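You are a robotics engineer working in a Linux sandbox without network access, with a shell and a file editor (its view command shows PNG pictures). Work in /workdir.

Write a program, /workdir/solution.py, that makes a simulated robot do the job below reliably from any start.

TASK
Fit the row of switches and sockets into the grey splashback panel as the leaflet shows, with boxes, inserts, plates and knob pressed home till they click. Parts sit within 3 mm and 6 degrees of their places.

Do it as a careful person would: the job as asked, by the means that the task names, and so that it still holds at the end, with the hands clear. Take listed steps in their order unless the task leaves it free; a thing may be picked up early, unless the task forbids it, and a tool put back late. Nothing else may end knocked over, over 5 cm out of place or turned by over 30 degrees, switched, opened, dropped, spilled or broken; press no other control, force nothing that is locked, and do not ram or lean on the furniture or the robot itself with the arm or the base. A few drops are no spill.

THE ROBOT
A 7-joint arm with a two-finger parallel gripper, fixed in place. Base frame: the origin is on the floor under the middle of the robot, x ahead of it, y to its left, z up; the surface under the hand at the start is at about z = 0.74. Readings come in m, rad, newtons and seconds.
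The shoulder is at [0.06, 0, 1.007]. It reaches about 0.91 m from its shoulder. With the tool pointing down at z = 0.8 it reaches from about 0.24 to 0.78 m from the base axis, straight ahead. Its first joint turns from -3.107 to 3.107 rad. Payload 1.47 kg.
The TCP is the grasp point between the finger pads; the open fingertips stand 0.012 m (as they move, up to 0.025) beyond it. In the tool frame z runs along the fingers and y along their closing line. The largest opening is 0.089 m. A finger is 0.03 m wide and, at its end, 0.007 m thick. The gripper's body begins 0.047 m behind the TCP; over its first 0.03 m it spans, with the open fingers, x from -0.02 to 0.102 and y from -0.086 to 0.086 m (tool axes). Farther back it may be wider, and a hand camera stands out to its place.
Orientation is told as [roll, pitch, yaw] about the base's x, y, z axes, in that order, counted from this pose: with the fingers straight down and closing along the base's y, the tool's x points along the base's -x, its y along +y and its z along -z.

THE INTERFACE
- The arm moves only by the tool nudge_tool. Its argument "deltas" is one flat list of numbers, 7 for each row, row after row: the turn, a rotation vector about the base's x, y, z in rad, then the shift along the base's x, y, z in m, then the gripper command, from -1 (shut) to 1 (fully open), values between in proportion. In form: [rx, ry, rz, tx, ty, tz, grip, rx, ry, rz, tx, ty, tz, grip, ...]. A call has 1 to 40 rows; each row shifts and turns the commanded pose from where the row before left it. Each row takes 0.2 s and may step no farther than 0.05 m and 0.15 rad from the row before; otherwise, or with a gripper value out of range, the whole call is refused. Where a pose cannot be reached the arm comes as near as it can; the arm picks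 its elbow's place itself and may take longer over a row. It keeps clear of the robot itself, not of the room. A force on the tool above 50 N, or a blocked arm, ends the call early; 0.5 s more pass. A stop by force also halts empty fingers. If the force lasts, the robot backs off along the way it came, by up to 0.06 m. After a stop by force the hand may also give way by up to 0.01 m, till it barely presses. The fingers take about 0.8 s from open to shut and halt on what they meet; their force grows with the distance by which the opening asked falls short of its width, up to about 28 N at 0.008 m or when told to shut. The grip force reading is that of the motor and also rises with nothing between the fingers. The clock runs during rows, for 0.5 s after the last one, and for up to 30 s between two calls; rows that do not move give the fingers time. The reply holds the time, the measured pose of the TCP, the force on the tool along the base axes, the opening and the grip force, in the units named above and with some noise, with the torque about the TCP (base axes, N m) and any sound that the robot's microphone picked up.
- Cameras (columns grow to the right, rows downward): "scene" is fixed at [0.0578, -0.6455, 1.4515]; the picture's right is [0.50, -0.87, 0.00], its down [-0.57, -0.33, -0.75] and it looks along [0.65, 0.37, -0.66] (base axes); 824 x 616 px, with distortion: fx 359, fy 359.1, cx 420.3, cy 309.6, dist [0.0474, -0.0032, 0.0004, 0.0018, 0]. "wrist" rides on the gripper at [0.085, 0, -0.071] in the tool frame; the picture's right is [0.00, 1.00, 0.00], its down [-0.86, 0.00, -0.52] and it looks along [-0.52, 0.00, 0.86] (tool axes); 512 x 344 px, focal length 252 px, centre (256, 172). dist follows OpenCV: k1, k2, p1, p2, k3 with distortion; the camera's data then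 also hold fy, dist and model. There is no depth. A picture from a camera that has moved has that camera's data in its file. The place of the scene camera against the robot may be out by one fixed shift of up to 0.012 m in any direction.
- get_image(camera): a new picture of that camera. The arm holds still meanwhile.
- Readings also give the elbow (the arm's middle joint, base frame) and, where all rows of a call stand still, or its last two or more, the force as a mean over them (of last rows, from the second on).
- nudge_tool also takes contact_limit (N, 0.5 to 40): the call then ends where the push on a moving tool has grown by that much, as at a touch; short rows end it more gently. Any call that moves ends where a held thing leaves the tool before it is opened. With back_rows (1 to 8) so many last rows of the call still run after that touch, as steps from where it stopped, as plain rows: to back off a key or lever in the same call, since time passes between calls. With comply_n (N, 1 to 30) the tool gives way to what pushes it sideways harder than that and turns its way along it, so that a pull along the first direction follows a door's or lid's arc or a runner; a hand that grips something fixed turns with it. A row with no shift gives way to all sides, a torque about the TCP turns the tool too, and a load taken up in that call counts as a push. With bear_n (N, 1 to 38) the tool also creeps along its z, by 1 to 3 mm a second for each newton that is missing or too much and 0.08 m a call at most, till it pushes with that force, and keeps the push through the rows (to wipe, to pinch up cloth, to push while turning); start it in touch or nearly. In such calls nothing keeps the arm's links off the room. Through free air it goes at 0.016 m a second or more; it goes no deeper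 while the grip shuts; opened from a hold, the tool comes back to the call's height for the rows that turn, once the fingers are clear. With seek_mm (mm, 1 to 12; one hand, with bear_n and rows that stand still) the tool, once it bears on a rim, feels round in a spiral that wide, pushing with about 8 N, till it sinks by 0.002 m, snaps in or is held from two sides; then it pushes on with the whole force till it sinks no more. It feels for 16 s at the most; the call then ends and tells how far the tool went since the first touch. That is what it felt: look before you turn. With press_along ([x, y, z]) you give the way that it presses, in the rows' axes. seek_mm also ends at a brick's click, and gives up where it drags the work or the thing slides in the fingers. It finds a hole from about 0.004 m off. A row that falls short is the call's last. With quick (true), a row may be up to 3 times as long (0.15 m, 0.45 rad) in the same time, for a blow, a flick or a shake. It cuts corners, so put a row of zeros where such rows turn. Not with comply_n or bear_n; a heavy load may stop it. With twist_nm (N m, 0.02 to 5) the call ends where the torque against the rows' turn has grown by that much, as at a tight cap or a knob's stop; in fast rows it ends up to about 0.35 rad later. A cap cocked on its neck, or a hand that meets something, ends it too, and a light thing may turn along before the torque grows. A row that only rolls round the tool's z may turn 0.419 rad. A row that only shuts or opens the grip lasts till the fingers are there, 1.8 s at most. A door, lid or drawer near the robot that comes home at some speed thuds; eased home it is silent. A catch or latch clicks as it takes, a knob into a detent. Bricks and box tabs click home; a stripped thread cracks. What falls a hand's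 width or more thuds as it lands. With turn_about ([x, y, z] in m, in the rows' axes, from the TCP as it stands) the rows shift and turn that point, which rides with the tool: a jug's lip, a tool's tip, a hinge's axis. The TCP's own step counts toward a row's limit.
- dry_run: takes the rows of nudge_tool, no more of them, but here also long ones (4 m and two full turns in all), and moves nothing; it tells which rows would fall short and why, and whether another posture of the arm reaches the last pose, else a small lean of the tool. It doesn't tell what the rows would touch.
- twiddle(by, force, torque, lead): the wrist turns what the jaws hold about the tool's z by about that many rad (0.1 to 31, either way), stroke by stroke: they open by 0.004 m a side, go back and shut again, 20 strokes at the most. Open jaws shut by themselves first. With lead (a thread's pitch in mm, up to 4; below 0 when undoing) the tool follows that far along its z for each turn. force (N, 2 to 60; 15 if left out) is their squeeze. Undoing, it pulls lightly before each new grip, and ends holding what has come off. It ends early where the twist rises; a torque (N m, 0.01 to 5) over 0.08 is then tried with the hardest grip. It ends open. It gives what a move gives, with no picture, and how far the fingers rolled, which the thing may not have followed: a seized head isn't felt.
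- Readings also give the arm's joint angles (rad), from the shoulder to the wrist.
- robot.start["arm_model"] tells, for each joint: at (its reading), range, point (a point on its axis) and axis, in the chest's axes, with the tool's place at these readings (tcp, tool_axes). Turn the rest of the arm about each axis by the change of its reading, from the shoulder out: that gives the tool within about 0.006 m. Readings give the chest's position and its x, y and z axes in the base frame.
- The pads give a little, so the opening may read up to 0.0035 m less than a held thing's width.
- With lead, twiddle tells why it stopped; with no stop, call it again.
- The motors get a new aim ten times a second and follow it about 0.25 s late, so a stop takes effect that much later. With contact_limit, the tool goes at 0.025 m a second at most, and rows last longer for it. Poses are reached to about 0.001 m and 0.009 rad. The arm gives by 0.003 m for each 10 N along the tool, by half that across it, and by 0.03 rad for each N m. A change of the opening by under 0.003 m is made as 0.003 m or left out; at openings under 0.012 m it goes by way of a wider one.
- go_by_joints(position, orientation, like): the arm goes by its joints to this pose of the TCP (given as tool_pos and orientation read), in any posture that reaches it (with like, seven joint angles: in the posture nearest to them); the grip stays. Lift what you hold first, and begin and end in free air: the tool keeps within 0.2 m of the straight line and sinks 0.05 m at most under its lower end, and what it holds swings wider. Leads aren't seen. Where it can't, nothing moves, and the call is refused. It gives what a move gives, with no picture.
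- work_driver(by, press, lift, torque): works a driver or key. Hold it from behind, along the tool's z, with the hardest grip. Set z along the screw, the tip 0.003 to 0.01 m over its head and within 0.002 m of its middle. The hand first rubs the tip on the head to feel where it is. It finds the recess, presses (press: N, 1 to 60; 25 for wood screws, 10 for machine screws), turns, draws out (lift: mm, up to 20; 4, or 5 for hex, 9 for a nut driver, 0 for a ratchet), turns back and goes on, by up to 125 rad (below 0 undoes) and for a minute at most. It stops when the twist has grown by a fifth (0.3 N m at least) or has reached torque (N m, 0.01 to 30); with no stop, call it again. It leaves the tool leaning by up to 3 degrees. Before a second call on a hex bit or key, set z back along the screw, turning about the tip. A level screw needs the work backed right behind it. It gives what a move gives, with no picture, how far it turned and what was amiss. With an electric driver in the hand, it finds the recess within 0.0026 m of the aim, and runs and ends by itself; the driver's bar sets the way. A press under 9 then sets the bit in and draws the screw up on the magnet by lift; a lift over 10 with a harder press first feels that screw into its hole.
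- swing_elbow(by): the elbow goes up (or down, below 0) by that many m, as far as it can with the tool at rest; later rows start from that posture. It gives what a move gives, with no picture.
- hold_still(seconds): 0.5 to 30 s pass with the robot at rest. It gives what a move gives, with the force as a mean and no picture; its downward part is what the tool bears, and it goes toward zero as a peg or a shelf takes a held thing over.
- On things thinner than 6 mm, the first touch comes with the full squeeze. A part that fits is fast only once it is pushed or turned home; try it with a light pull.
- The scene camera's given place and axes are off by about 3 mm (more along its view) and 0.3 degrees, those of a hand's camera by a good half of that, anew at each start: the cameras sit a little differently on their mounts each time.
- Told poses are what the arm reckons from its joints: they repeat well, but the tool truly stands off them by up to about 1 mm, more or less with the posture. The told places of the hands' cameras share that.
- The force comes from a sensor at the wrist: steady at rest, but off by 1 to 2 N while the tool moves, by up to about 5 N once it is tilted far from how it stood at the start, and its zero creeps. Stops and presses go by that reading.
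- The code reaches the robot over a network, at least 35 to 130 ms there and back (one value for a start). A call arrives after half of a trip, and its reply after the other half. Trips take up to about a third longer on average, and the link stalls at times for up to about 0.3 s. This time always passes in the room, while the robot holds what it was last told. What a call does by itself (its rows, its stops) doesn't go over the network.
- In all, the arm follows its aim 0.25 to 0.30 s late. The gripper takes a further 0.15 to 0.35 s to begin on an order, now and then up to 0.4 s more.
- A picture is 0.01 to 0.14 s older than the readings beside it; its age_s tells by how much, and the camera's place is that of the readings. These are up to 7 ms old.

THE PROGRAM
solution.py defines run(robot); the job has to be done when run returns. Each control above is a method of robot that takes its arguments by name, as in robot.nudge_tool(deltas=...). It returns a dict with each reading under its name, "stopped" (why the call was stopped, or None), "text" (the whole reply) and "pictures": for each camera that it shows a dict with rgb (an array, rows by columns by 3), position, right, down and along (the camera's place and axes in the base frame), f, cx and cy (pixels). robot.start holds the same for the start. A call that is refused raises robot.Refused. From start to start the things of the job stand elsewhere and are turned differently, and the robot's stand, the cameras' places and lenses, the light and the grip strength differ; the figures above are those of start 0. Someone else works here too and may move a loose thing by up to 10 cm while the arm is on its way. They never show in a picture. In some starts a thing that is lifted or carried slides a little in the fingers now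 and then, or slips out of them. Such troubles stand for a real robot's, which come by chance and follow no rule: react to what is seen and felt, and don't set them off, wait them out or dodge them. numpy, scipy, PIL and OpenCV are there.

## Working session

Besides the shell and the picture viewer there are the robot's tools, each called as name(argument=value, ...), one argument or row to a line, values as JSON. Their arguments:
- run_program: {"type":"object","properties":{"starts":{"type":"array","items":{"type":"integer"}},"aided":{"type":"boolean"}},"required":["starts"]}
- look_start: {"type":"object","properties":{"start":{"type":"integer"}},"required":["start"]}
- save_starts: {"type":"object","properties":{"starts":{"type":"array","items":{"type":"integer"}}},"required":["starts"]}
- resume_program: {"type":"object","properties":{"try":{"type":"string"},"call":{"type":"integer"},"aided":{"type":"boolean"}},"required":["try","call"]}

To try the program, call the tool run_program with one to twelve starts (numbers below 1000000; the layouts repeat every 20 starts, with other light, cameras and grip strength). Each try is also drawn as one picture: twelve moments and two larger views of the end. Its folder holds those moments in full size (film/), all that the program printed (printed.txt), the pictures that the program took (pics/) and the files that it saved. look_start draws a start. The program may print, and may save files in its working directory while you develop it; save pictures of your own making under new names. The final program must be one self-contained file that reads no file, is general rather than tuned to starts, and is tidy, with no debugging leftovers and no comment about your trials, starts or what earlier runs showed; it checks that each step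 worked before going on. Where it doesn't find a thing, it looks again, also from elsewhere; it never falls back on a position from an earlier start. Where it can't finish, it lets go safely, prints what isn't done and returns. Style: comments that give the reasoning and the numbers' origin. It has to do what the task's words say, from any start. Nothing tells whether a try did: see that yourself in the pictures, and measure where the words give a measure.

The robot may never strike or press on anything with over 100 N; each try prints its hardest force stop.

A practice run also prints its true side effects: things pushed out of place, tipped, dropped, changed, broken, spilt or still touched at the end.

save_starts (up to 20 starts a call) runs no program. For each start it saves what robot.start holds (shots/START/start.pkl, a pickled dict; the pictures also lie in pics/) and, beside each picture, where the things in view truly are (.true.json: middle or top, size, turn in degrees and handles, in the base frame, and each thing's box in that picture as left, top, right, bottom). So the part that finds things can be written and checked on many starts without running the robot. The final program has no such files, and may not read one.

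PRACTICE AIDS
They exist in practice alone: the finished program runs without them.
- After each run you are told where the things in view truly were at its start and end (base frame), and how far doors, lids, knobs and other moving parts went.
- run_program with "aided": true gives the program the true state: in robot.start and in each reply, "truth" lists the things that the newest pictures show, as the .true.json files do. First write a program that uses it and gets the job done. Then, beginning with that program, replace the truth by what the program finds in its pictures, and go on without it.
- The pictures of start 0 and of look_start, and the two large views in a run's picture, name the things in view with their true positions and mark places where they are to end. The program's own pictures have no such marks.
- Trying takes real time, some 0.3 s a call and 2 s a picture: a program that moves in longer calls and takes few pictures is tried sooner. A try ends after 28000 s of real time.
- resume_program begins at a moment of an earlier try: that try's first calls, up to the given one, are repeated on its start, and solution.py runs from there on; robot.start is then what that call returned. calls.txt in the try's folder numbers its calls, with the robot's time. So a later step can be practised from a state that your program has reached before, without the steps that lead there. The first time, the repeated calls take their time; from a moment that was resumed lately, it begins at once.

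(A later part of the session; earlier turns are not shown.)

```bash
cd /workdir && ls && wc -l src/*.py && cat src/00_head.py src/10_arm.py
```

```text
pics
runs
shots
solution.py
src
start0
tmp
   60 src/00_head.py
  165 src/10_arm.py
  174 src/20_parts.py
  270 src/30_vision.py
   59 src/35_measure.py
  165 src/40_bench.py
  167 src/50_handle.py
  165 src/60_fit.py
 1225 total
"""Fit a row of four switches and sockets into the splashback panel, as its leaflet shows.

Everything is found with the hand camera.  The panel is fixed, so it is measured once, from
several sides, which also calibrates the camera's mount.  Each loose part is then looked at just
before it is gripped, measured again in the fingers above its place, lowered by feel, pressed
home and checked.  Lengths are in m, angles in rad, forces in N, all in the base frame unless
said otherwise.
"""
from collections import namedtuple
from itertools import product

import cv2
import numpy as np
from scipy.spatial import Delaunay
from scipy.spatial.transform import Rotation

UP = np.array([0.0, 0.0, 1.0])


def rot(vector):
    return Rotation.from_rotvec(vector).as_matrix()


def rot_z(angle):
    c, s = np.cos(angle), np.sin(angle)
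    return np.array([[c, -s, 0.0], [s, c, 0.0], [0.0, 0.0, 1.0]])


def turn_between(R_from, R_to):
    return Rotation.from_matrix(R_to @ R_from.T).as_rotvec()


def unit(angle):
    return np.array([np.cos(angle), np.sin(angle), 0.0])


def wrap(angle, period=2 * np.pi):
    return (angle + period / 2) % period - period / 2


def at_height(p, z):
    return np.array([p[0], p[1], z])


class Trouble(Exception):
    """A step did not come out as it should."""


class Missing(Trouble):
    """A part is not to be found, or cannot be got at."""


class Dropped(Trouble):
    """A part has left the fingers."""

    def __init__(self, thing):
        super().__init__(f"the {thing.kind.name} slipped out of the fingers")
        self.thing = thing


# ---------------------------------------------------------------------------------------------
# The arm.  Link lengths are those of robot.start["arm_model"].
# ---------------------------------------------------------------------------------------------
SHOULDER = np.array([0.06, 0.0, 1.007])
ARM_LENGTH = 0.649          # shoulder to wrist joint with the elbow straight
HAND_LENGTH = 0.247         # wrist joint to TCP along the tool's z ...
HAND_OFFSET = 0.076         # ... and across it
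TWIST_LIMIT = 2.9           # the last joint ends at 3.05 either way
MAX_OPENING = 0.0889
CAMERA_AT = np.array([0.085, 0.0, -0.071])
CAMERA_ALONG = np.array([-0.5176, 0.0, 0.8556])
ZERO_ORIENTATION = np.diag([-1.0, 1.0, -1.0])


def tool_axes(heading, lean=0.0, toward=None):
    """Fingers down with the camera on the `heading` side, their tips then swung by `lean`."""
    d = unit(heading if toward is None else toward)
    return rot(lean * np.cross(d, UP)) @ rot_z(heading) @ np.diag([1.0, -1.0, -1.0])


def azimuth(p):
    return np.arctan2(p[1] - SHOULDER[1], p[0] - SHOULDER[0])


def radius(p):
    return np.hypot(p[0] - SHOULDER[0], p[1] - SHOULDER[1])


def to_polar(p, R):
    """A pose as azimuth, radius, height, lean (2) and twist: what is safe to interpolate,
    since the arm then swings round its stand and never winds its last joint past the end."""
    az = azimuth(p)
    local = rot_z(-az) @ R
    axis = np.cross(-UP, local[:, 2])
    lean = axis / np.sinc(np.arccos(np.clip(-local[2, 2], -1, 1)) / np.pi)
    x = rot(-lean) @ local[:, 0]
    return np.array([az, radius(p), p[2], lean[0], lean[1], np.arctan2(x[1], x[0])])


def from_polar(c):
    p = at_height(SHOULDER + c[1] * unit(c[0]), c[2])
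    return p, rot_z(c[0]) @ rot([c[3], c[4], 0.0]) @ tool_axes(c[5])


def reachable(p, R, spare=0.008):
    wrist = p - HAND_LENGTH * R[:, 2] - SHOULDER
    along = wrist @ R[:, 2]
    across = np.linalg.norm(wrist - along * R[:, 2])
    return (np.hypot(along, across - HAND_OFFSET) < ARM_LENGTH - spare and radius(p) > 0.24
            and abs(to_polar(p, R)[5]) < TWIST_LIMIT)


def tip_length(opening):
    """How far the fingertips stand beyond the TCP.  They ride on 55 mm links, which gives the
    told 12 mm when open and 25 mm near shut."""
    return np.sqrt(0.055 ** 2 - (opening / 2 - 0.009) ** 2) - 0.030


def hand_points(opening):
    """Points on the outside of the fingers, the housing and the camera, in the tool's axes.
    A finger is 7 mm thick at its tip and, with its link, 0.45 mm thicker for each mm behind."""
    tip, points = tip_length(opening), []
    for side in (-1, 1):
        for x in np.linspace(-0.015, 0.015, 5):
            points.append((x, side * opening / 2, tip))
            points += [(x, side * (opening / 2 + 0.007 + 0.45 * back), tip - back)
                       for back in (0.0, 0.01, 0.02, 0.03, 0.04, 0.05, 0.065, 0.08)]
    for x, half, z in ((-0.027, 0.052, -0.047), (0.027, 0.052, -0.047), (-0.056, 0.04, -0.08),
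                       (-0.056, 0.04, -0.12), (0.07, 0.022, -0.06), (0.102, 0.022, -0.062),
                       (0.113, 0.022, -0.095), (0.06, 0.05, -0.16)):
        points += [(x, y, z) for y in np.linspace(-half, half, 5)]
    return np.array(points)


class Arm:
    """Moves to absolute poses.  The robot only takes steps, so the pose aimed at is kept here."""

    def __init__(self, robot):
        self.robot = robot
        self.grip = 1.0
        self.clicks = 0                 # catches heard to take, less those heard to let go
        self.read(robot.start)
        self.aim = self.p, self.R

    def read(self, reply):
        self.reply = reply
        self.p = np.array(reply["tool_pos"])
        self.R = Rotation.from_euler("xyz", reply["orientation"]).as_matrix() @ ZERO_ORIENTATION
        self.opening = reply["opening"]
        self.force = np.array(reply["contact_force"])
        heard = str(reply.get("heard"))
        self.clicks += heard.count("snap") + heard.count("click") - heard.count("pop")

    @property
    def tip_height(self):
        return self.p[2] + tip_length(self.opening) * self.R[2, 2]

    def send(self, rows, **options):
        """Runs rows of (turn, shift); tells whether all of them ran."""
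        for first in range(0, len(rows), 40):
            deltas = [float(x) for row in rows[first:first + 40] for x in (*row, self.grip)]
            self.read(self.robot.nudge_tool(deltas=deltas, **options))
            if self.reply["stopped"]:
                self.aim = self.p, self.R
                return False
        return True

    def follow(self, poses, step=0.04, **options):
        rows = []
        for p, R in poses:
            shift, turn = p - self.aim[0], turn_between(self.aim[1], R)
            n = int(max(np.linalg.norm(shift) / step, np.linalg.norm(turn) / 0.14)) + 1
            rows += [np.r_[turn, shift] / n] * n
            self.aim = p, R
        return self.send(rows, **options)

    def line(self, p, R=None, **options):
        return self.follow([(p, self.aim[1] if R is None else R)], **options)

    def rise(self, by, **options):
        return self.line(self.aim[0] + by * UP, **options)

    def feel_down(self, by, limit=4.0, step=0.003):
        """Goes down slowly; tells whether it got all the way without touching anything.  A stop
        comes about one step late, which adds 3 N for each mm of the step."""
        return self.rise(-by, step=step, contact_limit=limit)

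    def settle(self, p, R):
        """Takes out what the arm is off by.  Its motors move in steps of about 0.5 mm."""
        for attempt in range(4):
            self.aim = self.p, self.R if attempt == 0 else R
            if not self.line(p, R, step=0.015) or np.linalg.norm((p - self.p)[:2]) < 0.0004:
                break

    def press(self, forces, done):
        """Pushes down with one force after the other until done(); gives the tips' height then.
        The arm gives 0.3 mm for each newton, and a quarter of that outward: so the push slants
        inward, and its aim is taken back at the end."""
        along = -UP - 0.23 * unit(azimuth(self.p))
        for force in forces:
            self.send([np.zeros(6)] * 4, bear_n=force, press_along=[float(x) for x in along])
            log('    bear', force, self.tip_height, self.force)
            if done():
                break
        height = self.tip_height
        self.send([np.r_[0, 0, 0, -0.0003 * max(self.force[2], 0.0) * along] / 2] * 2)
        self.aim = self.p, self.R
        return height

    def set_opening(self, opening):
        grip = float(np.clip(2 * opening / MAX_OPENING - 1, -1, 1))
        if grip != self.grip:
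            self.grip = grip
            self.send([np.zeros(6)])

    def unwind(self, p):
        """Takes the plain posture at p: elbow up, camera outward, last joint in mid range."""
        R = tool_axes(azimuth(p))
        orientation = Rotation.from_matrix(R @ ZERO_ORIENTATION).as_euler("xyz")
        self.read(self.robot.go_by_joints(
            position=[float(x) for x in p], orientation=[float(x) for x in orientation],
            like=[float(azimuth(p)), 0.0, 0.0, 1.9, 0.0, 1.3, 0.0]))
        self.aim = self.p, self.R
```

```bash
cd /workdir && cat src/20_parts.py src/30_vision.py
```

```text
# ---------------------------------------------------------------------------------------------
# The parts.  Sizes are those of the kit (standard 71 mm pitch, 68 mm holes, 55 mm plates).
# A part's origin is the middle of its underside; fitted, its x runs along the row to the right.
# ---------------------------------------------------------------------------------------------
TABLE = 0.74
PANEL_HEIGHT = 0.057        # a 12 mm board on 45 mm battens
SLOTS = 0.071 * np.array([-1.5, -0.5, 0.5, 1.5])

# Mixes of R, G, B that are higher on a thing than round it.
WHITE, DARK = (0.0, 0.3, 0.7), (-0.3, -0.4, -0.3)
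RED, GREEN, BLUE = (1.0, -1.0, 0.0), (-1.0, 1.0, 0.0), (-1.0, 0.0, 1.0)
METAL, BRASS = (-0.7, 0.0, 1.0), (1.0, 0.0, -1.0)


def flat_distance(q, half):
    """From points to a circle or rectangle round the origin; below zero inside it."""
    if np.isscalar(half):
        return np.hypot(q[..., 0], q[..., 1]) - half
    x, y = np.abs(q[..., 0]) - half[0], np.abs(q[..., 1]) - half[1]
    return np.hypot(np.maximum(x, 0), np.maximum(y, 0)) + np.minimum(np.maximum(x, y), 0)


def ground_grid(centre, span, cell, z):
    ticks = cell * np.arange(-int(span / cell), int(span / cell) + 1)
    return np.stack(np.meshgrid(centre[0] + ticks, centre[1] + ticks, [z]), -1)[:, :, 0]


class Outline:
    """The upright wall of a solid (or of a hole in it), as points with outward normals."""

    def __init__(self, half, foot, top, mix, hole=False, x=0.0, slope=0.0, spacing=0.004):
        self.half, self.top, self.mix, self.hole = half, top, mix, hole
        self.middle = np.array([x, 0.0, 0.0])
        if np.isscalar(half):
            angles = np.linspace(0, 2 * np.pi, max(int(2 * np.pi * half / spacing), 32), False)
            normals = np.c_[np.cos(angles), np.sin(angles)]
            points = half * normals
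        else:
            points, normals = [], []
            for n in np.array([[1, 0], [0, 1], [-1, 0], [0, -1]]):
                t = n[::-1]
                length = abs(t @ half) - 0.003          # corners are blurred: keep off them
                for s in np.linspace(-length, length, int(2 * length / spacing) + 1):
                    points.append(n * half + s * t)
                    normals.append(n)
        self.feet = np.c_[points, np.full(len(points), foot)] + self.middle
        self.tops = np.c_[self.feet[:, :2], top + slope * self.feet[:, 1]]
        self.normals = np.c_[np.array(normals) * (-1 if hole else 1), np.zeros(len(points))]

    def distance(self, q):
        return flat_distance(q - self.middle, self.half) * (-1 if self.hole else 1)


class Face:
    """The marks on a part's top, which tell what it is and which way round it lies: spots of
    (x, y, radius or half sides) in which `mix` is high, within `half` of the middle."""

    def __init__(self, half, z, mix, spots):
        grid = ground_grid((0, 0), 0.028, 0.0015, z).reshape(-1, 3)
        self.points, self.mix = grid[flat_distance(grid, half) < 0], mix
        gap = np.min([flat_distance(self.points - [x, y, 0], size) for x, y, size in spots], 0)
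        self.pattern = np.clip(0.5 - gap / 0.004, 0, 1)     # soft, as the pictures are


# How a part is fitted.  It is gripped over `width` with the fingertips `tips` above its
# underside, which they must leave free for what it goes into.  That underside may land on the rim
# of its place at height `rim` above the bench, is past that at `caught`, is let go at `release`
# and ends up at `seat`.  It is pressed home, fingers `spread` apart, on a face `pad` above it.
Fit = namedtuple("Fit", "width tips rim caught release seat spread pad")


class Kind:
    """What is known of a kind of part.  `half` is its radius or its half sides, `colour` the
    class of its top, `ways` how many of its four quarter turns fit its place."""

    def __init__(self, name, half, height, colour, outlines, face=None, ways=4, fit=None):
        self.name, self.half, self.height, self.fit = name, half, height, fit
        self.colour, self.outlines, self.face, self.ways = colour, outlines, face, ways
        self.round = np.isscalar(half)
        self.repeats = np.pi / 2 if self.round or half[0] == half[1] else np.pi


def insert_kind(colour, mix, top, marks=None):
    face = marks and Face((0.018, 0.018), 0.036, *marks)
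    return Kind(colour + " insert", (0.035, 0.035), 0.036 if marks else 0.052, colour,
                [Outline((0.0207, 0.0207), 0.0265, top, mix),
                 Outline((0.0349, 0.0349), 0.0246, 0.026, METAL)], face, 2 if marks else 4,
                Fit(0.0415, 0.028, 0.059, 0.053, 0.0365, 0.035, 0.0 if marks else 0.015, 0.0362))


def plate_kind(name, top, face, ways, slope=0.0, rim=0.0713, spread=0.0):
    return Kind(name + " plate", (0.0275, 0.0275), top + 0.0275 * slope, "white",
                [Outline((0.0274, 0.0274), 0.0005, top, WHITE, slope=slope)], face, ways,
                Fit(0.055, 0.0065, rim, 0.0697, 0.0653, 0.064, spread, top))


def pair(x, radius):
    return [(-x, 0.0, radius), (x, 0.0, radius)]


PANEL = Kind("panel", (0.18, 0.07), PANEL_HEIGHT, "slate",
             [Outline((0.18, 0.07), 0.045, PANEL_HEIGHT, BLUE, spacing=0.008)]
             + [Outline(0.0337, 0.045, PANEL_HEIGHT, BLUE, hole=True, x=x, spacing=0.006)
                for x in SLOTS])
BOX = Kind("box", 0.035, 0.037, "orange", [Outline(0.035, 0.036, 0.037, RED)],
           fit=Fit(0.0695, 0.022, 0.057, 0.052, 0.041, 0.0217, 0.0, 0.003))
INSERTS = [insert_kind("red", RED, 0.036, (WHITE, [(0.0, 0.0, (0.0135, 0.0063))])),
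           insert_kind("blue", BLUE, 0.036),
           insert_kind("black", DARK, 0.035, (BRASS, pair(0.0095, 0.004))),
           insert_kind("green", GREEN, 0.035, (WHITE, pair(0.012, 0.005)))]
FRAME = Kind("cover frame", (0.1475, 0.041), 0.012, "white",
             [Outline((0.1477, 0.0412), 0.001, 0.012, WHITE, spacing=0.008)]
             + [Outline((0.028, 0.028), 0.004, 0.012, WHITE, hole=True, x=x, spacing=0.008)
                for x in SLOTS], ways=2,
             fit=Fit(0.015, 0.0075, 0.072, 0.068, 0.0655, 0.057, 0.0, 0.012))
PLATES = [plate_kind("rocker", 0.0138, Face((0.024, 0.024), 0.0135, RED,
                                            [(0.0, -0.02, (0.006, 0.0015))]), 1, slope=0.045),
          plate_kind("dimmer", 0.0125, Face((0.023, 0.023), 0.0125, DARK, [(0.0, 0.0, 0.004)]), 4,
                     rim=0.08, spread=0.015),
          plate_kind("socket", 0.0153, Face(0.014, 0.0085, DARK, pair(0.0095, 0.0025)), 2),
          plate_kind("aerial", 0.0153, Face((0.023, 0.023), 0.0153, DARK, pair(0.012, 0.0063)), 2)]
KNOB = Kind("knob", 0.016, 0.015, "white", [Outline(0.0158, 0.0005, 0.014, WHITE)],
            fit=Fit(0.0315, 0.003, 0.087, 0.084, 0.0783, 0.077, 0.0, 0.0148))
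# From close by the knob's wall mirrors the bench, and only its top disc has clear edges.
CLOSE_UP = {KNOB: Kind("knob", 0.016, 0.015, "white", [Outline(0.0145, 0.0145, 0.015, WHITE)])}
# The leaflet is an A3 sheet on a stand.  All that lies behind it counts as part of it.
LEAFLET = Kind("leaflet", (0.22, 0.16), 0.005, "white", [])
LEAFLET_SLOPE = np.radians(60)


class Thing:
    """A part of some kind at some pose."""

    def __init__(self, kind, p, R):
        self.kind, self.p, self.R = kind, np.array(p, float), R
        self.visible = 0.0      # the share of its outline that the last picture showed,
        self.match = 0.0        # the share of that which lay on an edge,
        self.likeness = 0.0     # and how like this kind its top looked

    @property
    def score(self):
        return self.match * min(self.likeness / 0.7, 1.0) * (0.8 + 0.2 * self.visible)

    @property
    def yaw(self):
        return np.arctan2(self.R[1, 0], self.R[0, 0])

    def world(self, points):
        return self.p + np.asarray(points) @ self.R.T

    def local(self, points):
        return (np.asarray(points) - self.p) @ self.R

    def moved(self, p, R):
        """Where it is when the frame that its pose is told in stands at p, R."""
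        return Thing(self.kind, p + R @ self.p, R @ self.R)

    def seen_from(self, p, R):
        return Thing(self.kind, (self.p - p) @ R, R.T @ self.R)

    def corners(self):
        half = np.ones(2) * self.kind.half
        count = 2 + int(half[0] / 0.02)
        return self.world([(x, y, 0.0) for x in np.linspace(-half[0], half[0], count)
                           for y in (-half[1], 0.0, half[1])])

    def distance(self, points):
        """From points to the prism round this thing; below zero inside it."""
        q = self.local(points)
        flat = flat_distance(q, self.kind.half)
        above = q[..., 2] - self.kind.height
        return np.where(above > 0, np.hypot(np.maximum(flat, 0), above), flat)


# ---------------------------------------------------------------------------------------------
# Seeing.  Colour only proposes places; a part counts as found where its outline fits the edges.
# ---------------------------------------------------------------------------------------------
BENCH_TINT = np.array([1.13, 1.0, 0.84])    # the bench's colour where the white parts are neutral


def sample(image, uv):
    flat = np.asarray(uv, np.float32).reshape(-1, 2)
    pad = np.zeros((512 - len(flat) % 512, 2), np.float32)  # remap wants a modest 2-D map
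    out = cv2.remap(image, np.vstack([flat, pad]).reshape(-1, 512, 2), None, cv2.INTER_LINEAR,
                    borderMode=cv2.BORDER_CONSTANT)
    return out.reshape(-1, *image.shape[2:])[:len(flat)].reshape(np.shape(uv)[:-1] + image.shape[2:])


def bench_colour(rgb):
    """The median of the brownish pixels."""
    pixels = cv2.GaussianBlur(rgb.astype(np.float32), (0, 0), 1.5)[::3, ::3].reshape(-1, 3) + 1
    warmth = pixels[:, 0] / pixels[:, 2]
    brown = (warmth > 1.17) & (warmth < 1.8) & (pixels[:, 1] > 30) & (pixels[:, 1] > pixels[:, 2])
    return np.median(pixels[brown] if brown.sum() > 200 else pixels, axis=0)


def screened(points, eye, screen):
    """Which of the points a thing hides from an eye above it."""
    rise = (screen.p[2] + screen.kind.height - points[..., 2]) / (eye[2] - points[..., 2])
    return (rise > 0) & np.any([screen.distance(points + (share * rise)[..., None] * (eye - points))
                                < 0.001 for share in (0.33, 0.66, 0.98)], axis=0)


class View:
    """A picture of the hand camera, with the camera's pose and the fingers masked out."""

    def __init__(self, picture, tool, opening, gains=1.0, mount=np.zeros(6)):
        self.picture = picture
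        self.f = picture["f"]
        self.centre = np.array([picture["cx"], picture["cy"]]) - 0.5    # counted to pixel middles
        self.set_mount(mount)
        rgb = picture["rgb"].astype(np.float32) * np.float32(gains)
        self.rgb = cv2.GaussianBlur(rgb / np.float32(bench_colour(rgb)[1]), (0, 0), 0.7)
        self.level = cv2.GaussianBlur(self.rgb.mean(2), (0, 0), 3) + 0.15
        self.channels = cv2.split(cv2.GaussianBlur(self.rgb, (0, 0), 1.0) + 0.03)
        self.mixes = {}
        self.tool, self.opening, self.between_fingers = tool, opening, False
        clear = np.zeros(rgb.shape[:2], np.uint8)
        clear[3:-3, 3:-3] = 1
        half, tip = opening / 2, tip_length(opening)
        pad = [(half, tip), (half + 0.007, tip), (half, tip - 0.04), (half + 0.015, tip - 0.04)]
        link = [(half - 0.002, tip - 0.038), (half + 0.015, tip - 0.038), (half + 0.04, -0.055),
                (max(half - 0.02, 0), -0.055)]
        for side in (-1, 1):
            for profile in (pad, link):
                corners = np.array([(x, side * y, z) for y, z in profile for x in (-0.015, 0.015)])
                uv = self.project(tool[0] + corners @ tool[1].T)
                cv2.fillConvexPoly(clear, cv2.convexHull(np.round(uv).astype(np.int32)), 0)
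        self.clear = cv2.erode(clear, np.ones((7, 7), np.uint8)).astype(np.float32)

    def show_between_fingers(self):
        """For a held part: the camera looks between the pads, so they hide nothing there."""
        self.between_fingers = True

    def set_mount(self, mount):
        """Corrects the told pose by a shift and a turn in the camera's own axes."""
        axes = np.array([self.picture[k] for k in ("right", "down", "along")]).T
        self.at = self.picture["position"] + axes @ mount[:3]
        self.axes = axes @ rot(mount[3:])

    def project(self, points):
        q = (points - self.at) @ self.axes
        return self.centre + self.f * q[..., :2] / np.maximum(q[..., 2:], 1e-3)

    def slopes(self, points):
        """Pixels moved per metre of each point's shift: an array (..., 2, 3)."""
        q = (points - self.at) @ self.axes
        depth = np.maximum(q[..., 2], 1e-3)[..., None, None]
        return self.f / depth * (self.axes.T[:2] - q[..., :2, None] / depth * self.axes.T[2])

    def sees(self, points, screens=()):
        seen = sample(self.clear, self.project(points)) > 0.9
        if self.between_fingers:
            q = (points - self.tool[0]) @ self.tool[1]
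            seen |= (np.abs(q[..., 1]) < self.opening / 2 + 0.002) & (np.abs(q[..., 0]) < 0.03)
        for screen in screens:
            seen &= ~screened(points, self.at, screen)
        return seen

    def mix(self, weights):
        """A colour mix and its gradient, the latter relative to the brightness thereabouts."""
        if weights not in self.mixes:
            image = self.rgb @ np.float32(weights)
            soft = cv2.GaussianBlur(image, (0, 0), 0.9)
            gradient = np.dstack([cv2.Sobel(soft, -1, 1, 0), cv2.Sobel(soft, -1, 0, 1)])
            self.mixes[weights] = image, gradient / (8 * self.level[..., None])
        return self.mixes[weights]

    def colour_class(self, name):
        """1 where a pixel has that colour.  The bounds lie about midway between the classes."""
        r, g, b = self.channels
        neutral = (b > 0.87 * r) & (b < 1.2 * r)
        found = {"orange": (r > 1.9 * g) & (b < 0.72 * g + 0.03),
                 "red": (r > 1.6 * g) & (b > 0.75 * g),
                 "blue": (b > 1.8 * r) & (b > 1.3 * g),
                 "green": (g > 1.35 * r) & (g > 1.15 * b),
                 "black": neutral & (g < 0.85),
                 "white": neutral & (g > 0.9),
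                 "slate": (b > 1.12 * r) & (b < 1.7 * r)}[name]
        return found * self.clear

    def rim(self, thing, outline):
        """The outline as seen from here.  A wall that faces the camera shows its foot and, if it
        looks wide enough, its top; any other only its top.  Gives these points, their numbers
        on the outline and their outward normals in the picture."""
        tops, feet = thing.world(outline.tops), thing.world(outline.feet)
        normals = outline.normals @ thing.R.T
        sight = self.at - tops
        facing = np.sum(normals * sight, 1)
        slopes = self.slopes(tops)
        along = np.einsum("nij,nj->ni", slopes, np.cross(thing.R[:, 2], normals))
        across = along[:, ::-1] * [1, -1] / np.linalg.norm(along, axis=1)[:, None]
        across *= np.sign(np.einsum("ni,nij,nj->n", across, slopes, normals))[:, None]
        width = np.einsum("ni,nij,nj->n", across, slopes, feet - tops)
        show_top, show_foot = (facing < 0) | (width > 3), facing > 0
        if outline.hole and np.isscalar(outline.half):      # at its sides the near rim hides it
            show_foot = facing > 0.5 * np.linalg.norm(sight[:, :2], axis=1)
        numbers = np.r_[np.flatnonzero(show_top), np.flatnonzero(show_foot)]
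        return np.vstack([tops[show_top], feet[show_foot]]), numbers, across[numbers]

    def edges(self, thing, reach, screens=()):
        """For each visible outline point: the point, the pixels it moves outward per metre, the
        way to the nearest strong edge (within about `reach` pixels), that edge's strength and
        the point's number."""
        found = [(np.zeros((0, 3)), np.zeros((0, 3)), np.zeros(0), np.zeros(0), np.zeros(0))]
        steps = np.arange(-reach - 1.5, reach + 1.6, 0.5)
        for i, outline in enumerate(thing.kind.outlines):
            points, numbers, across = self.rim(thing, outline)
            keep = self.sees(points, screens)
            if not keep.any():
                continue
            points, across = points[keep], across[keep]
            uv = self.project(points)
            grid = uv[:, None] + steps[None, :, None] * across[:, None]
            side = across[:, None, ::-1] * [1, -1]
            profile = sum(sample(self.mix(outline.mix)[0], grid + s * side) for s in (-1, 0, 1)) / 3
            drop = (profile[:, :-2] - profile[:, 2:]) / sample(self.level, uv)[:, None]
            inner = drop[:, 1:-1]
            peaks = (inner >= drop[:, :-2]) & (inner >= drop[:, 2:])
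            k = np.argmax(inner * peaks * np.exp(-0.5 * (steps[2:-2] / reach) ** 2), axis=1)
            rows = np.arange(len(k))
            before, best, after = (drop[rows, k + j] for j in range(3))
            shift = 0.5 * (before - after) / np.minimum(before - 2 * best + after, -1e-6)
            found.append((points, np.einsum("ni,nij->nj", across, self.slopes(points)),
                          steps[2:-2][k] + 0.5 * np.clip(shift, -1, 1), best * peaks[rows, k],
                          1000 * i + numbers[keep]))
        return [np.concatenate(column) for column in zip(*found)]

    def fit(self, thing, freedom=None, screens=(), reaches=(4, 3, 2, 1.5, 1.5)):
        """Moves the thing onto the edges.  `freedom` is how far it may plausibly be off along
        and about its own axes; by default it lies flat at its height."""
        if freedom is None:
            freedom = (0.01, 0.01, 0, 0, 0, 0 if thing.kind.round else 0.2)
        freedom, moved = np.array(freedom), np.zeros(6)
        for reach in reaches:
            points, slopes, gaps, strengths, numbers = self.edges(thing, reach, screens)
            A = np.c_[slopes @ thing.R, np.cross(points - thing.p, slopes) @ thing.R] * freedom
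            step = robust_step(A, gaps, strengths, reach, moved)
            moved += step
            thing.p = thing.p + thing.R @ (freedom * step)[:3]
            thing.R = thing.R @ rot((freedom * step)[3:])
        good = (np.abs(gaps - A @ step) < 0.9) & (strengths > 0.025)
        thing.visible = len(set(numbers)) / sum(len(o.tops) for o in thing.kind.outlines)
        thing.match = (len(set(numbers[good])) / max(len(set(numbers)), 1)
                       * min(thing.visible / 0.6, 1))
        return thing

    def likeness(self, thing, screens=()):
        """How well the thing's top shows its marks (a correlation), or else its plain colour."""
        face, top = thing.kind.face, thing.kind.outlines[0]
        if face is None:
            inside = (top.tops - top.middle) * [0.8, 0.8, 1]
            if np.max(top.half) > 0.1:
                inside = top.tops - 0.006 * top.normals
            points = thing.world(inside)
            points = points[self.sees(points, screens)]
            shown = sample(self.colour_class(thing.kind.colour), self.project(points))
            return shown.mean() if len(points) > 4 else 0.0
        points = thing.world(face.points)
        seen = self.sees(points, screens)
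        if face.pattern[seen].sum() < 0.7 * face.pattern.sum():
            return 0.0
        uv = self.project(points[seen])
        both = np.c_[sample(self.mix(face.mix)[0], uv) / sample(self.level, uv).mean(),
                     face.pattern[seen]]
        shading = np.c_[face.points[seen, :2], np.ones(len(uv))]
        shown, pattern = (both - shading @ np.linalg.lstsq(shading, both, rcond=None)[0]).T
        return shown @ pattern / np.sqrt((shown @ shown + len(uv) * 0.01 ** 2) * (pattern @ pattern))

    def place_near(self, kind, p, yaws, span, screens=()):
        """The best pose of a flat-lying part within `span` of p, by the gradient on its outline."""
        cell = max(1.3 * np.linalg.norm(p - self.at) / self.f, span / 14)
        shifts = ground_grid((0, 0), span, cell, 0.0).reshape(-1, 3)
        best, best_score = None, -np.inf
        for yaw in yaws:
            thing, score = Thing(kind, p, rot_z(yaw)), 0.0
            for outline in kind.outlines:
                points, _, across = self.rim(thing, outline)
                uv = self.project(points + shifts[:, None])
                gradient = sample(self.mix(outline.mix)[1], uv)
                drop = -np.sum(gradient * across, -1)
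                vote = drop * np.abs(drop) / (np.sum(gradient ** 2, -1) + 0.03 ** 2)
                score = score + (vote * sample(self.clear, uv)) @ self.sees(points, screens)
            if score.max() > best_score:
                best, best_score = Thing(kind, p + shifts[score.argmax()], thing.R), score.max()
        return best

    def proposals(self, kind, centre, span, z, yaws):
        """Poses round `centre` where a patch of the kind's colour and shape lies, best first."""
        shape = kind.outlines[0]
        cell = np.clip(np.max(shape.half) / 8, 0.002, 0.005)
        ground = ground_grid(centre, span, cell, z)
        uv = self.project(ground + shape.top * UP)
        patch, seen = sample(self.colour_class(kind.colour), uv), sample(self.clear, uv)
        around = ground_grid((0, 0), np.linalg.norm(shape.half) + 0.025, cell, 0.0)
        scores = []
        for yaw in yaws:
            gap = np.max([o.distance(around @ rot_z(yaw)) for o in kind.outlines
                          if o is shape or o.hole], axis=0)
            inside, outside = np.float32(gap < 0), np.float32((gap > 0.007) & (gap < 0.018))
            scores.append(cv2.filter2D(patch, -1, inside)
                          / np.maximum(cv2.filter2D(seen, -1, inside), 0.7 * inside.sum())
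                          - 0.7 * cv2.filter2D(patch, -1, outside / outside.sum()))
        score = cv2.GaussianBlur(np.max(scores, 0), (0, 0), 1)
        peaks = (score > 0.3) & (score >= cv2.dilate(score, np.ones((11, 11), np.uint8)))
        best = np.argsort(-score[peaks])[:16]
        return zip(ground[peaks][best], yaws[np.argmax(scores, 0)[peaks][best]])

    def find(self, kinds, centre, span, z, screens=()):
        """The parts of these kinds, which share an outline, that lie flat at height z round
        `centre`, best first."""
        shape = kinds[-1]
        step = 0.01 / np.max(shape.half)
        yaws = np.zeros(1) if shape.round else np.arange(0, shape.repeats, step)
        tries = [0.0] if shape.round else step * np.linspace(-1, 1, 9)
        things = []
        for p, yaw in self.proposals(shape, centre, span, z, yaws):
            rough = self.fit(self.place_near(shape, p, yaw + tries, 0.012, screens), screens=screens)
            if rough.match < 0.3:
                continue
            options = [Thing(kind, rough.p, rough.R @ rot_z(quarter * np.pi / 2)) for kind in kinds
                       for quarter in range(4 // kind.ways if kind.face else 1)]
            thing = self.fit(max(options, key=lambda t: self.likeness(t, screens)), screens=screens)
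            thing.likeness = self.likeness(thing, screens)
            if thing.match > 0.4 and thing.likeness > 0.3:
                things.append(thing)
        things.sort(key=lambda t: -t.match)
        return [t for i, t in enumerate(things) if all(u.distance(t.p) > 0 for u in things[:i])]


def edge_weights(gaps, strengths, reach):
    """One over the variance (0.4 pixels each) for clear edges, less for faint and stray ones."""
    return np.clip(strengths / 0.05, 0, 1) ** 2 / 0.4 ** 2 / (1 + (gaps / (0.35 * reach)) ** 2) ** 2


def robust_step(A, gaps, strengths, reach, so_far):
    """Reweighted least squares, for unknowns scaled to a spread of one about their start."""
    step = np.zeros(len(so_far))
    for _ in range(4):
        weighted = A.T * edge_weights(gaps - A @ step, strengths, reach)
        step = np.linalg.solve(weighted @ A + np.eye(len(step)), weighted @ gaps - so_far)
    return step
```

```bash
cd /workdir && cat src/35_measure.py src/40_bench.py
```

```text
def find_panel(view):
    """The panel, with its x to the right as seen from the robot, or None."""
    for panel in view.find([PANEL], view.at, 0.45, TABLE):
        if panel.match > 0.55:
            if panel.local(SHOULDER)[1] > 0:
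                panel.R = rot_z(np.pi) @ panel.R
            return panel
    return None


def find_leaflet(view, panel):
    """The leaflet behind the panel, or None.  It is where the picture is white just inside the
    sheet's foot and sides, and not just outside them."""
    white = cv2.GaussianBlur(view.colour_class("white"), (0, 0), 2)
    edge = np.array([(x, 0.0, 0.0) for x in np.linspace(-0.19, 0.19, 20)]
                    + [(x, y, 0.0) for x in (-0.21, 0.21) for y in np.linspace(0.02, 0.12, 5)])
    inward = np.where(edge[:, 1:2] == 0, [0.0, 0.008, 0.0], edge * [-0.06, 0.0, 0.0])
    feet = panel.world([(x, y, 0.0) for x in np.arange(-0.25, 0.25, 0.01)
                        for y in np.arange(0.11, 0.34, 0.004)])
    best, best_score = None, 0.4
    for yaw in panel.yaw + np.arange(-0.3, 0.31, 0.025):
        R = rot_z(yaw) @ rot([LEAFLET_SLOPE, 0.0, 0.0])
        inside, outside = (sample(white, view.project(feet[:, None] + (edge + way * inward) @ R.T))
                           for way in (1, -1))
        score = (inside * (1 - outside)).mean(1)
        if score.max() > best_score:
            best, best_score = Thing(LEAFLET, feet[score.argmax()] + 0.15 * R[:, 1], R), score.max()
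    return best


def calibrate(views, panel):
    """Fits the panel's place and the camera's mount to several views at once; gives the mount.
    The spreads are the told ones: 2 mm and 3 mrad for the mount, a little more for each pose.
    The last two unknowns take up the widening of the board's and the holes' edges by blur."""
    spread = np.r_[0.01, 0.01, 0.05, [0.002] * 3, [0.003] * 3,
                   np.tile([0.0003] * 3 + [0.0007] * 3, len(views)), 0.3, 0.5]
    total = np.zeros(len(spread))
    for reach in (4, 3, 2, 1.5, 1.5):
        rows, gaps, strengths = [], [], []
        for i, view in enumerate(views):
            own = slice(9 + 6 * i, 15 + 6 * i)
            view.set_mount(total[3:9] + total[own])
            points, slopes, gap, strength, _ = view.edges(panel, reach)
            in_hole = np.abs(panel.local(points)[:, :2] / PANEL.half).max(1) < 0.9
            A = np.zeros((len(gap), len(spread)))
            A[:, :3] = np.c_[slopes[:, :2], np.cross(points - panel.p, slopes)[:, 2]]
            A[:, 3:9] = A[:, own] = -np.c_[slopes @ view.axes,
                                           np.cross(points - view.at, slopes) @ view.axes]
            A[:, -2:] = np.c_[~in_hole, in_hole]
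            rows.append(A * spread)
            gaps.append(gap - A[:, -2:] @ total[-2:])
            strengths.append(np.minimum(strength, 0.028))   # neighbouring points share errors
        step = spread * robust_step(np.vstack(rows), np.concatenate(gaps),
                                    np.concatenate(strengths), reach, total / spread)
        total += step
        panel.p, panel.R = panel.p + at_height(step, 0.0), rot_z(step[2]) @ panel.R
    return total[3:9]


# ---------------------------------------------------------------------------------------------
# The bench: what lies where, and how to move the hand over it.
# ---------------------------------------------------------------------------------------------
GROUPS = [[BOX], *[[kind] for kind in INSERTS], [FRAME], PLATES, [KNOB]]    # by shared outline


class Bench:
    def __init__(self, robot):
        self.robot, self.arm = robot, Arm(robot)
        self.gains, self.mount = 1.0, np.zeros(6)
        self.panel = self.leaflet = self.ground = None
        self.loose, self.fitted = [], []
        self.held = None                # the part in the fingers, in the tool's axes
        self.surveys = 0

    def look(self):
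        picture = self.robot.get_image(camera="wrist")["pictures"]["wrist"]
        return View(picture, (self.arm.p, self.arm.R), self.arm.opening, self.gains, self.mount)

    def look_down(self, az, r):
        """A picture from 0.36 m above the bench; this lean turns the camera straight down."""
        self.travel(*from_polar(np.array([az, r, TABLE + 0.3, 0.0, -0.5, 0.0])))
        return self.look()

    def still_wanted(self, kind):
        return (4 if kind is BOX else 1) - sum(thing.kind is kind for thing in self.fitted)

    def candidates(self, kind):
        return sorted((t for t in self.loose if t.kind is kind), key=lambda t: -t.score)

    def obstacles(self, but=None):
        """All that stands on the bench; of doubtful sightings only as many as there are parts."""
        loose = [thing for group in GROUPS for kind in group
                 for thing in self.candidates(kind)[:self.still_wanted(kind)]]
        return [thing for thing in [self.panel, self.leaflet, *self.fitted, *loose]
                if thing is not None and thing is not but]

    def clearance(self, points, obstacles):
        return min(thing.distance(points).min() for thing in obstacles)

    def body(self):
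        points = hand_points(self.arm.opening)
        return points if self.held is None else np.vstack([points, self.held.corners()])

    def route(self, p, R, bulge):
        """Poses along an arc to p, R, drawn in by `bulge`, each as low as clears what is under
        it.  An empty hand stays above all loose parts, in case one has been moved."""
        start, end, body = to_polar(*self.arm.aim), to_polar(p, R), self.body()
        change = np.abs(end - start)
        length = np.hypot(change[0] * max(start[1], end[1]), change[1]) + 2 * bulge
        turn = np.linalg.norm(change[3:5]) + abs((end - start)[[0, 5]].sum())
        n = int(max(length / (0.035 if self.held is None else 0.02), turn / 0.13)) + 1
        stations = np.linspace(start, end, n + 1)
        stations[:, 1] -= bulge * np.sin(np.linspace(0, np.pi, n + 1))
        poses = [from_polar(c) for c in stations]
        points = np.array([q + body @ axes.T for q, axes in poses])
        floor = np.full(points.shape[:2], TABLE + (0.075 if self.held is None else 0.045))
        for thing in self.obstacles(but=self.leaflet):
            near = flat_distance(thing.local(points), thing.kind.half) < 0.03
            floor[near] = np.maximum(floor[near], thing.p[2] + thing.kind.height + 0.012)
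        heights = stations[:, 2] + np.maximum((floor - points[..., 2]).max(1), 0)
        apart = np.abs(np.subtract.outer(np.arange(n + 1), np.arange(n + 1)))
        heights = (heights - 0.015 * apart).max(1)          # climb ahead of what is high
        return [(at_height(q, z), axes) for (q, axes), z in zip(poses, heights)]

    def travel(self, p, R):
        """Up, over and down to p, R, keeping off the leaflet."""
        body = self.body()

        def room(route):
            points = np.array([q + body @ axes.T for q, axes in route[1:-1] or route])
            return self.leaflet.distance(points).min() if self.leaflet else 1.0

        routes = [self.route(p, R, 0.0)]
        for bulge in (0.03, 0.07, 0.12):
            if room(routes[-1]) < 0.015:
                routes.append(self.route(p, R, bulge))
        arrived = self.arm.follow(max(routes, key=room) + [(p, R)])
        self.check_hold()
        if not arrived:
            raise Trouble("the arm was stopped on its way")

    def check_hold(self):
        if self.held is not None and self.arm.opening < self.held.kind.fit.width - 0.01:
            thing, self.held = self.held.moved(self.arm.p, self.arm.R), None
            raise Dropped(thing)

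    def measure_panel(self):
        """Finds the panel and the leaflet, and calibrates the camera on the panel."""
        arm = self.arm
        arm.line(at_height(arm.p, max(arm.p[2], TABLE + 0.32)))
        ahead = azimuth(arm.p)
        arm.unwind(at_height(SHOULDER + 0.45 * unit(ahead), TABLE + 0.32))
        colours = []
        for r, turn in product((0.52, 0.62), (0.0, -0.4, 0.4, -0.8, 0.8, -1.2, 1.2, -1.6, 1.6)):
            picture = self.look_down(ahead + turn, r).picture
            colours.append(bench_colour(picture["rgb"]))
            self.gains = BENCH_TINT / np.median([c / c[1] for c in colours], axis=0)
            self.panel = find_panel(View(picture, (arm.p, arm.R), arm.opening, self.gains))
            if self.panel:
                break
        else:
            raise Trouble("the panel is not to be seen")
        for r in (0.55, 0.62, 0.68):
            view = self.look_down(azimuth(self.panel.p), r)
            panel = self.panel = find_panel(view) or self.panel
            self.leaflet = find_leaflet(view, panel)
            if self.leaflet:
                break

        # Views from three sides part the mount's errors from the panel's place; one that leans
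        # and one from nearer by part its shift from its turn.
        back, views = panel.yaw + np.pi / 2, []
        for turn, lean, distance in ((0.0, 0.35, 0.25), (1.57, 0.0, 0.27), (0.0, 0.0, 0.27),
                                     (-1.57, 0.0, 0.27), (0.0, 0.0, 0.2)):
            R = tool_axes(back + turn, lean)
            p = panel.p + PANEL_HEIGHT * UP - R @ (distance * CAMERA_ALONG + CAMERA_AT)
            if reachable(p, R):
                self.travel(p, R)
                views.append(self.look())

        # A light touch on the board gives its height as the arm reckons it.
        arm.set_opening(0.0)
        self.travel(panel.world([0.0, -0.052, PANEL_HEIGHT + 0.012 + tip_length(0.0)]),
                    tool_axes(back))
        if arm.feel_down(0.02) or abs(arm.tip_height - TABLE - PANEL_HEIGHT) > 0.005:
            raise Trouble("the panel is not where it was seen")
        panel.p[2] = arm.tip_height - PANEL_HEIGHT
        arm.rise(0.02)
        self.mount = calibrate(views, panel)

    def survey(self):
        """Looks over the whole bench, each time from other places."""
        self.arm.set_opening(MAX_OPENING)
        turns = azimuth(self.panel.p) + 0.42 * np.arange(-2, 3) + (0, 0.2, -0.2)[self.surveys % 3]
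        near = (0.5, 0.44, 0.55)[self.surveys % 3]
        self.surveys += 1
        for r, azimuths in ((near, turns), (0.66, turns[::-1])):
            for az in azimuths:
                view = self.look_down(az, r)
                self.notice(view, view.at, 0.36)
        if self.ground is None:         # wherever a part has lain there is bench to put one on
            self.ground = Delaunay(np.vstack([t.corners() if t is self.panel else t.p
                                              for t in self.obstacles(but=self.leaflet)])[:, :2])

    def notice(self, view, centre, span):
        """Brings the list of loose parts up to date round `centre`; gives those seen now."""
        seen = [thing for group in GROUPS if any(map(self.still_wanted, group))
                for thing in view.find(group, centre, span, self.panel.p[2], [self.panel])
                if self.still_wanted(thing.kind) and thing.score > 0.35
                and not (self.leaflet and self.leaflet.distance(thing.p) < 0)]
        for old in self.loose:
            # What is not found again where it should be in plain sight becomes doubtful.
            if (np.abs(old.p - centre)[:2].max() < span - 0.04
                    and view.sees(old.corners() + old.kind.height * UP, [self.panel]).all()):
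                old.match *= 0.6
        for thing in sorted(seen, key=lambda t: -t.score):
            clash = [old for old in self.loose
                     if min(old.distance(thing.p), thing.distance(old.p)) < 0.005]
            if all(old.score < thing.score + 0.3 * (old.kind is thing.kind) for old in clash):
                self.loose = [old for old in self.loose if old not in clash] + [thing]
        self.loose = [thing for thing in self.loose if thing.score > 0.15]
        return [thing for thing in seen if thing in self.loose]
```

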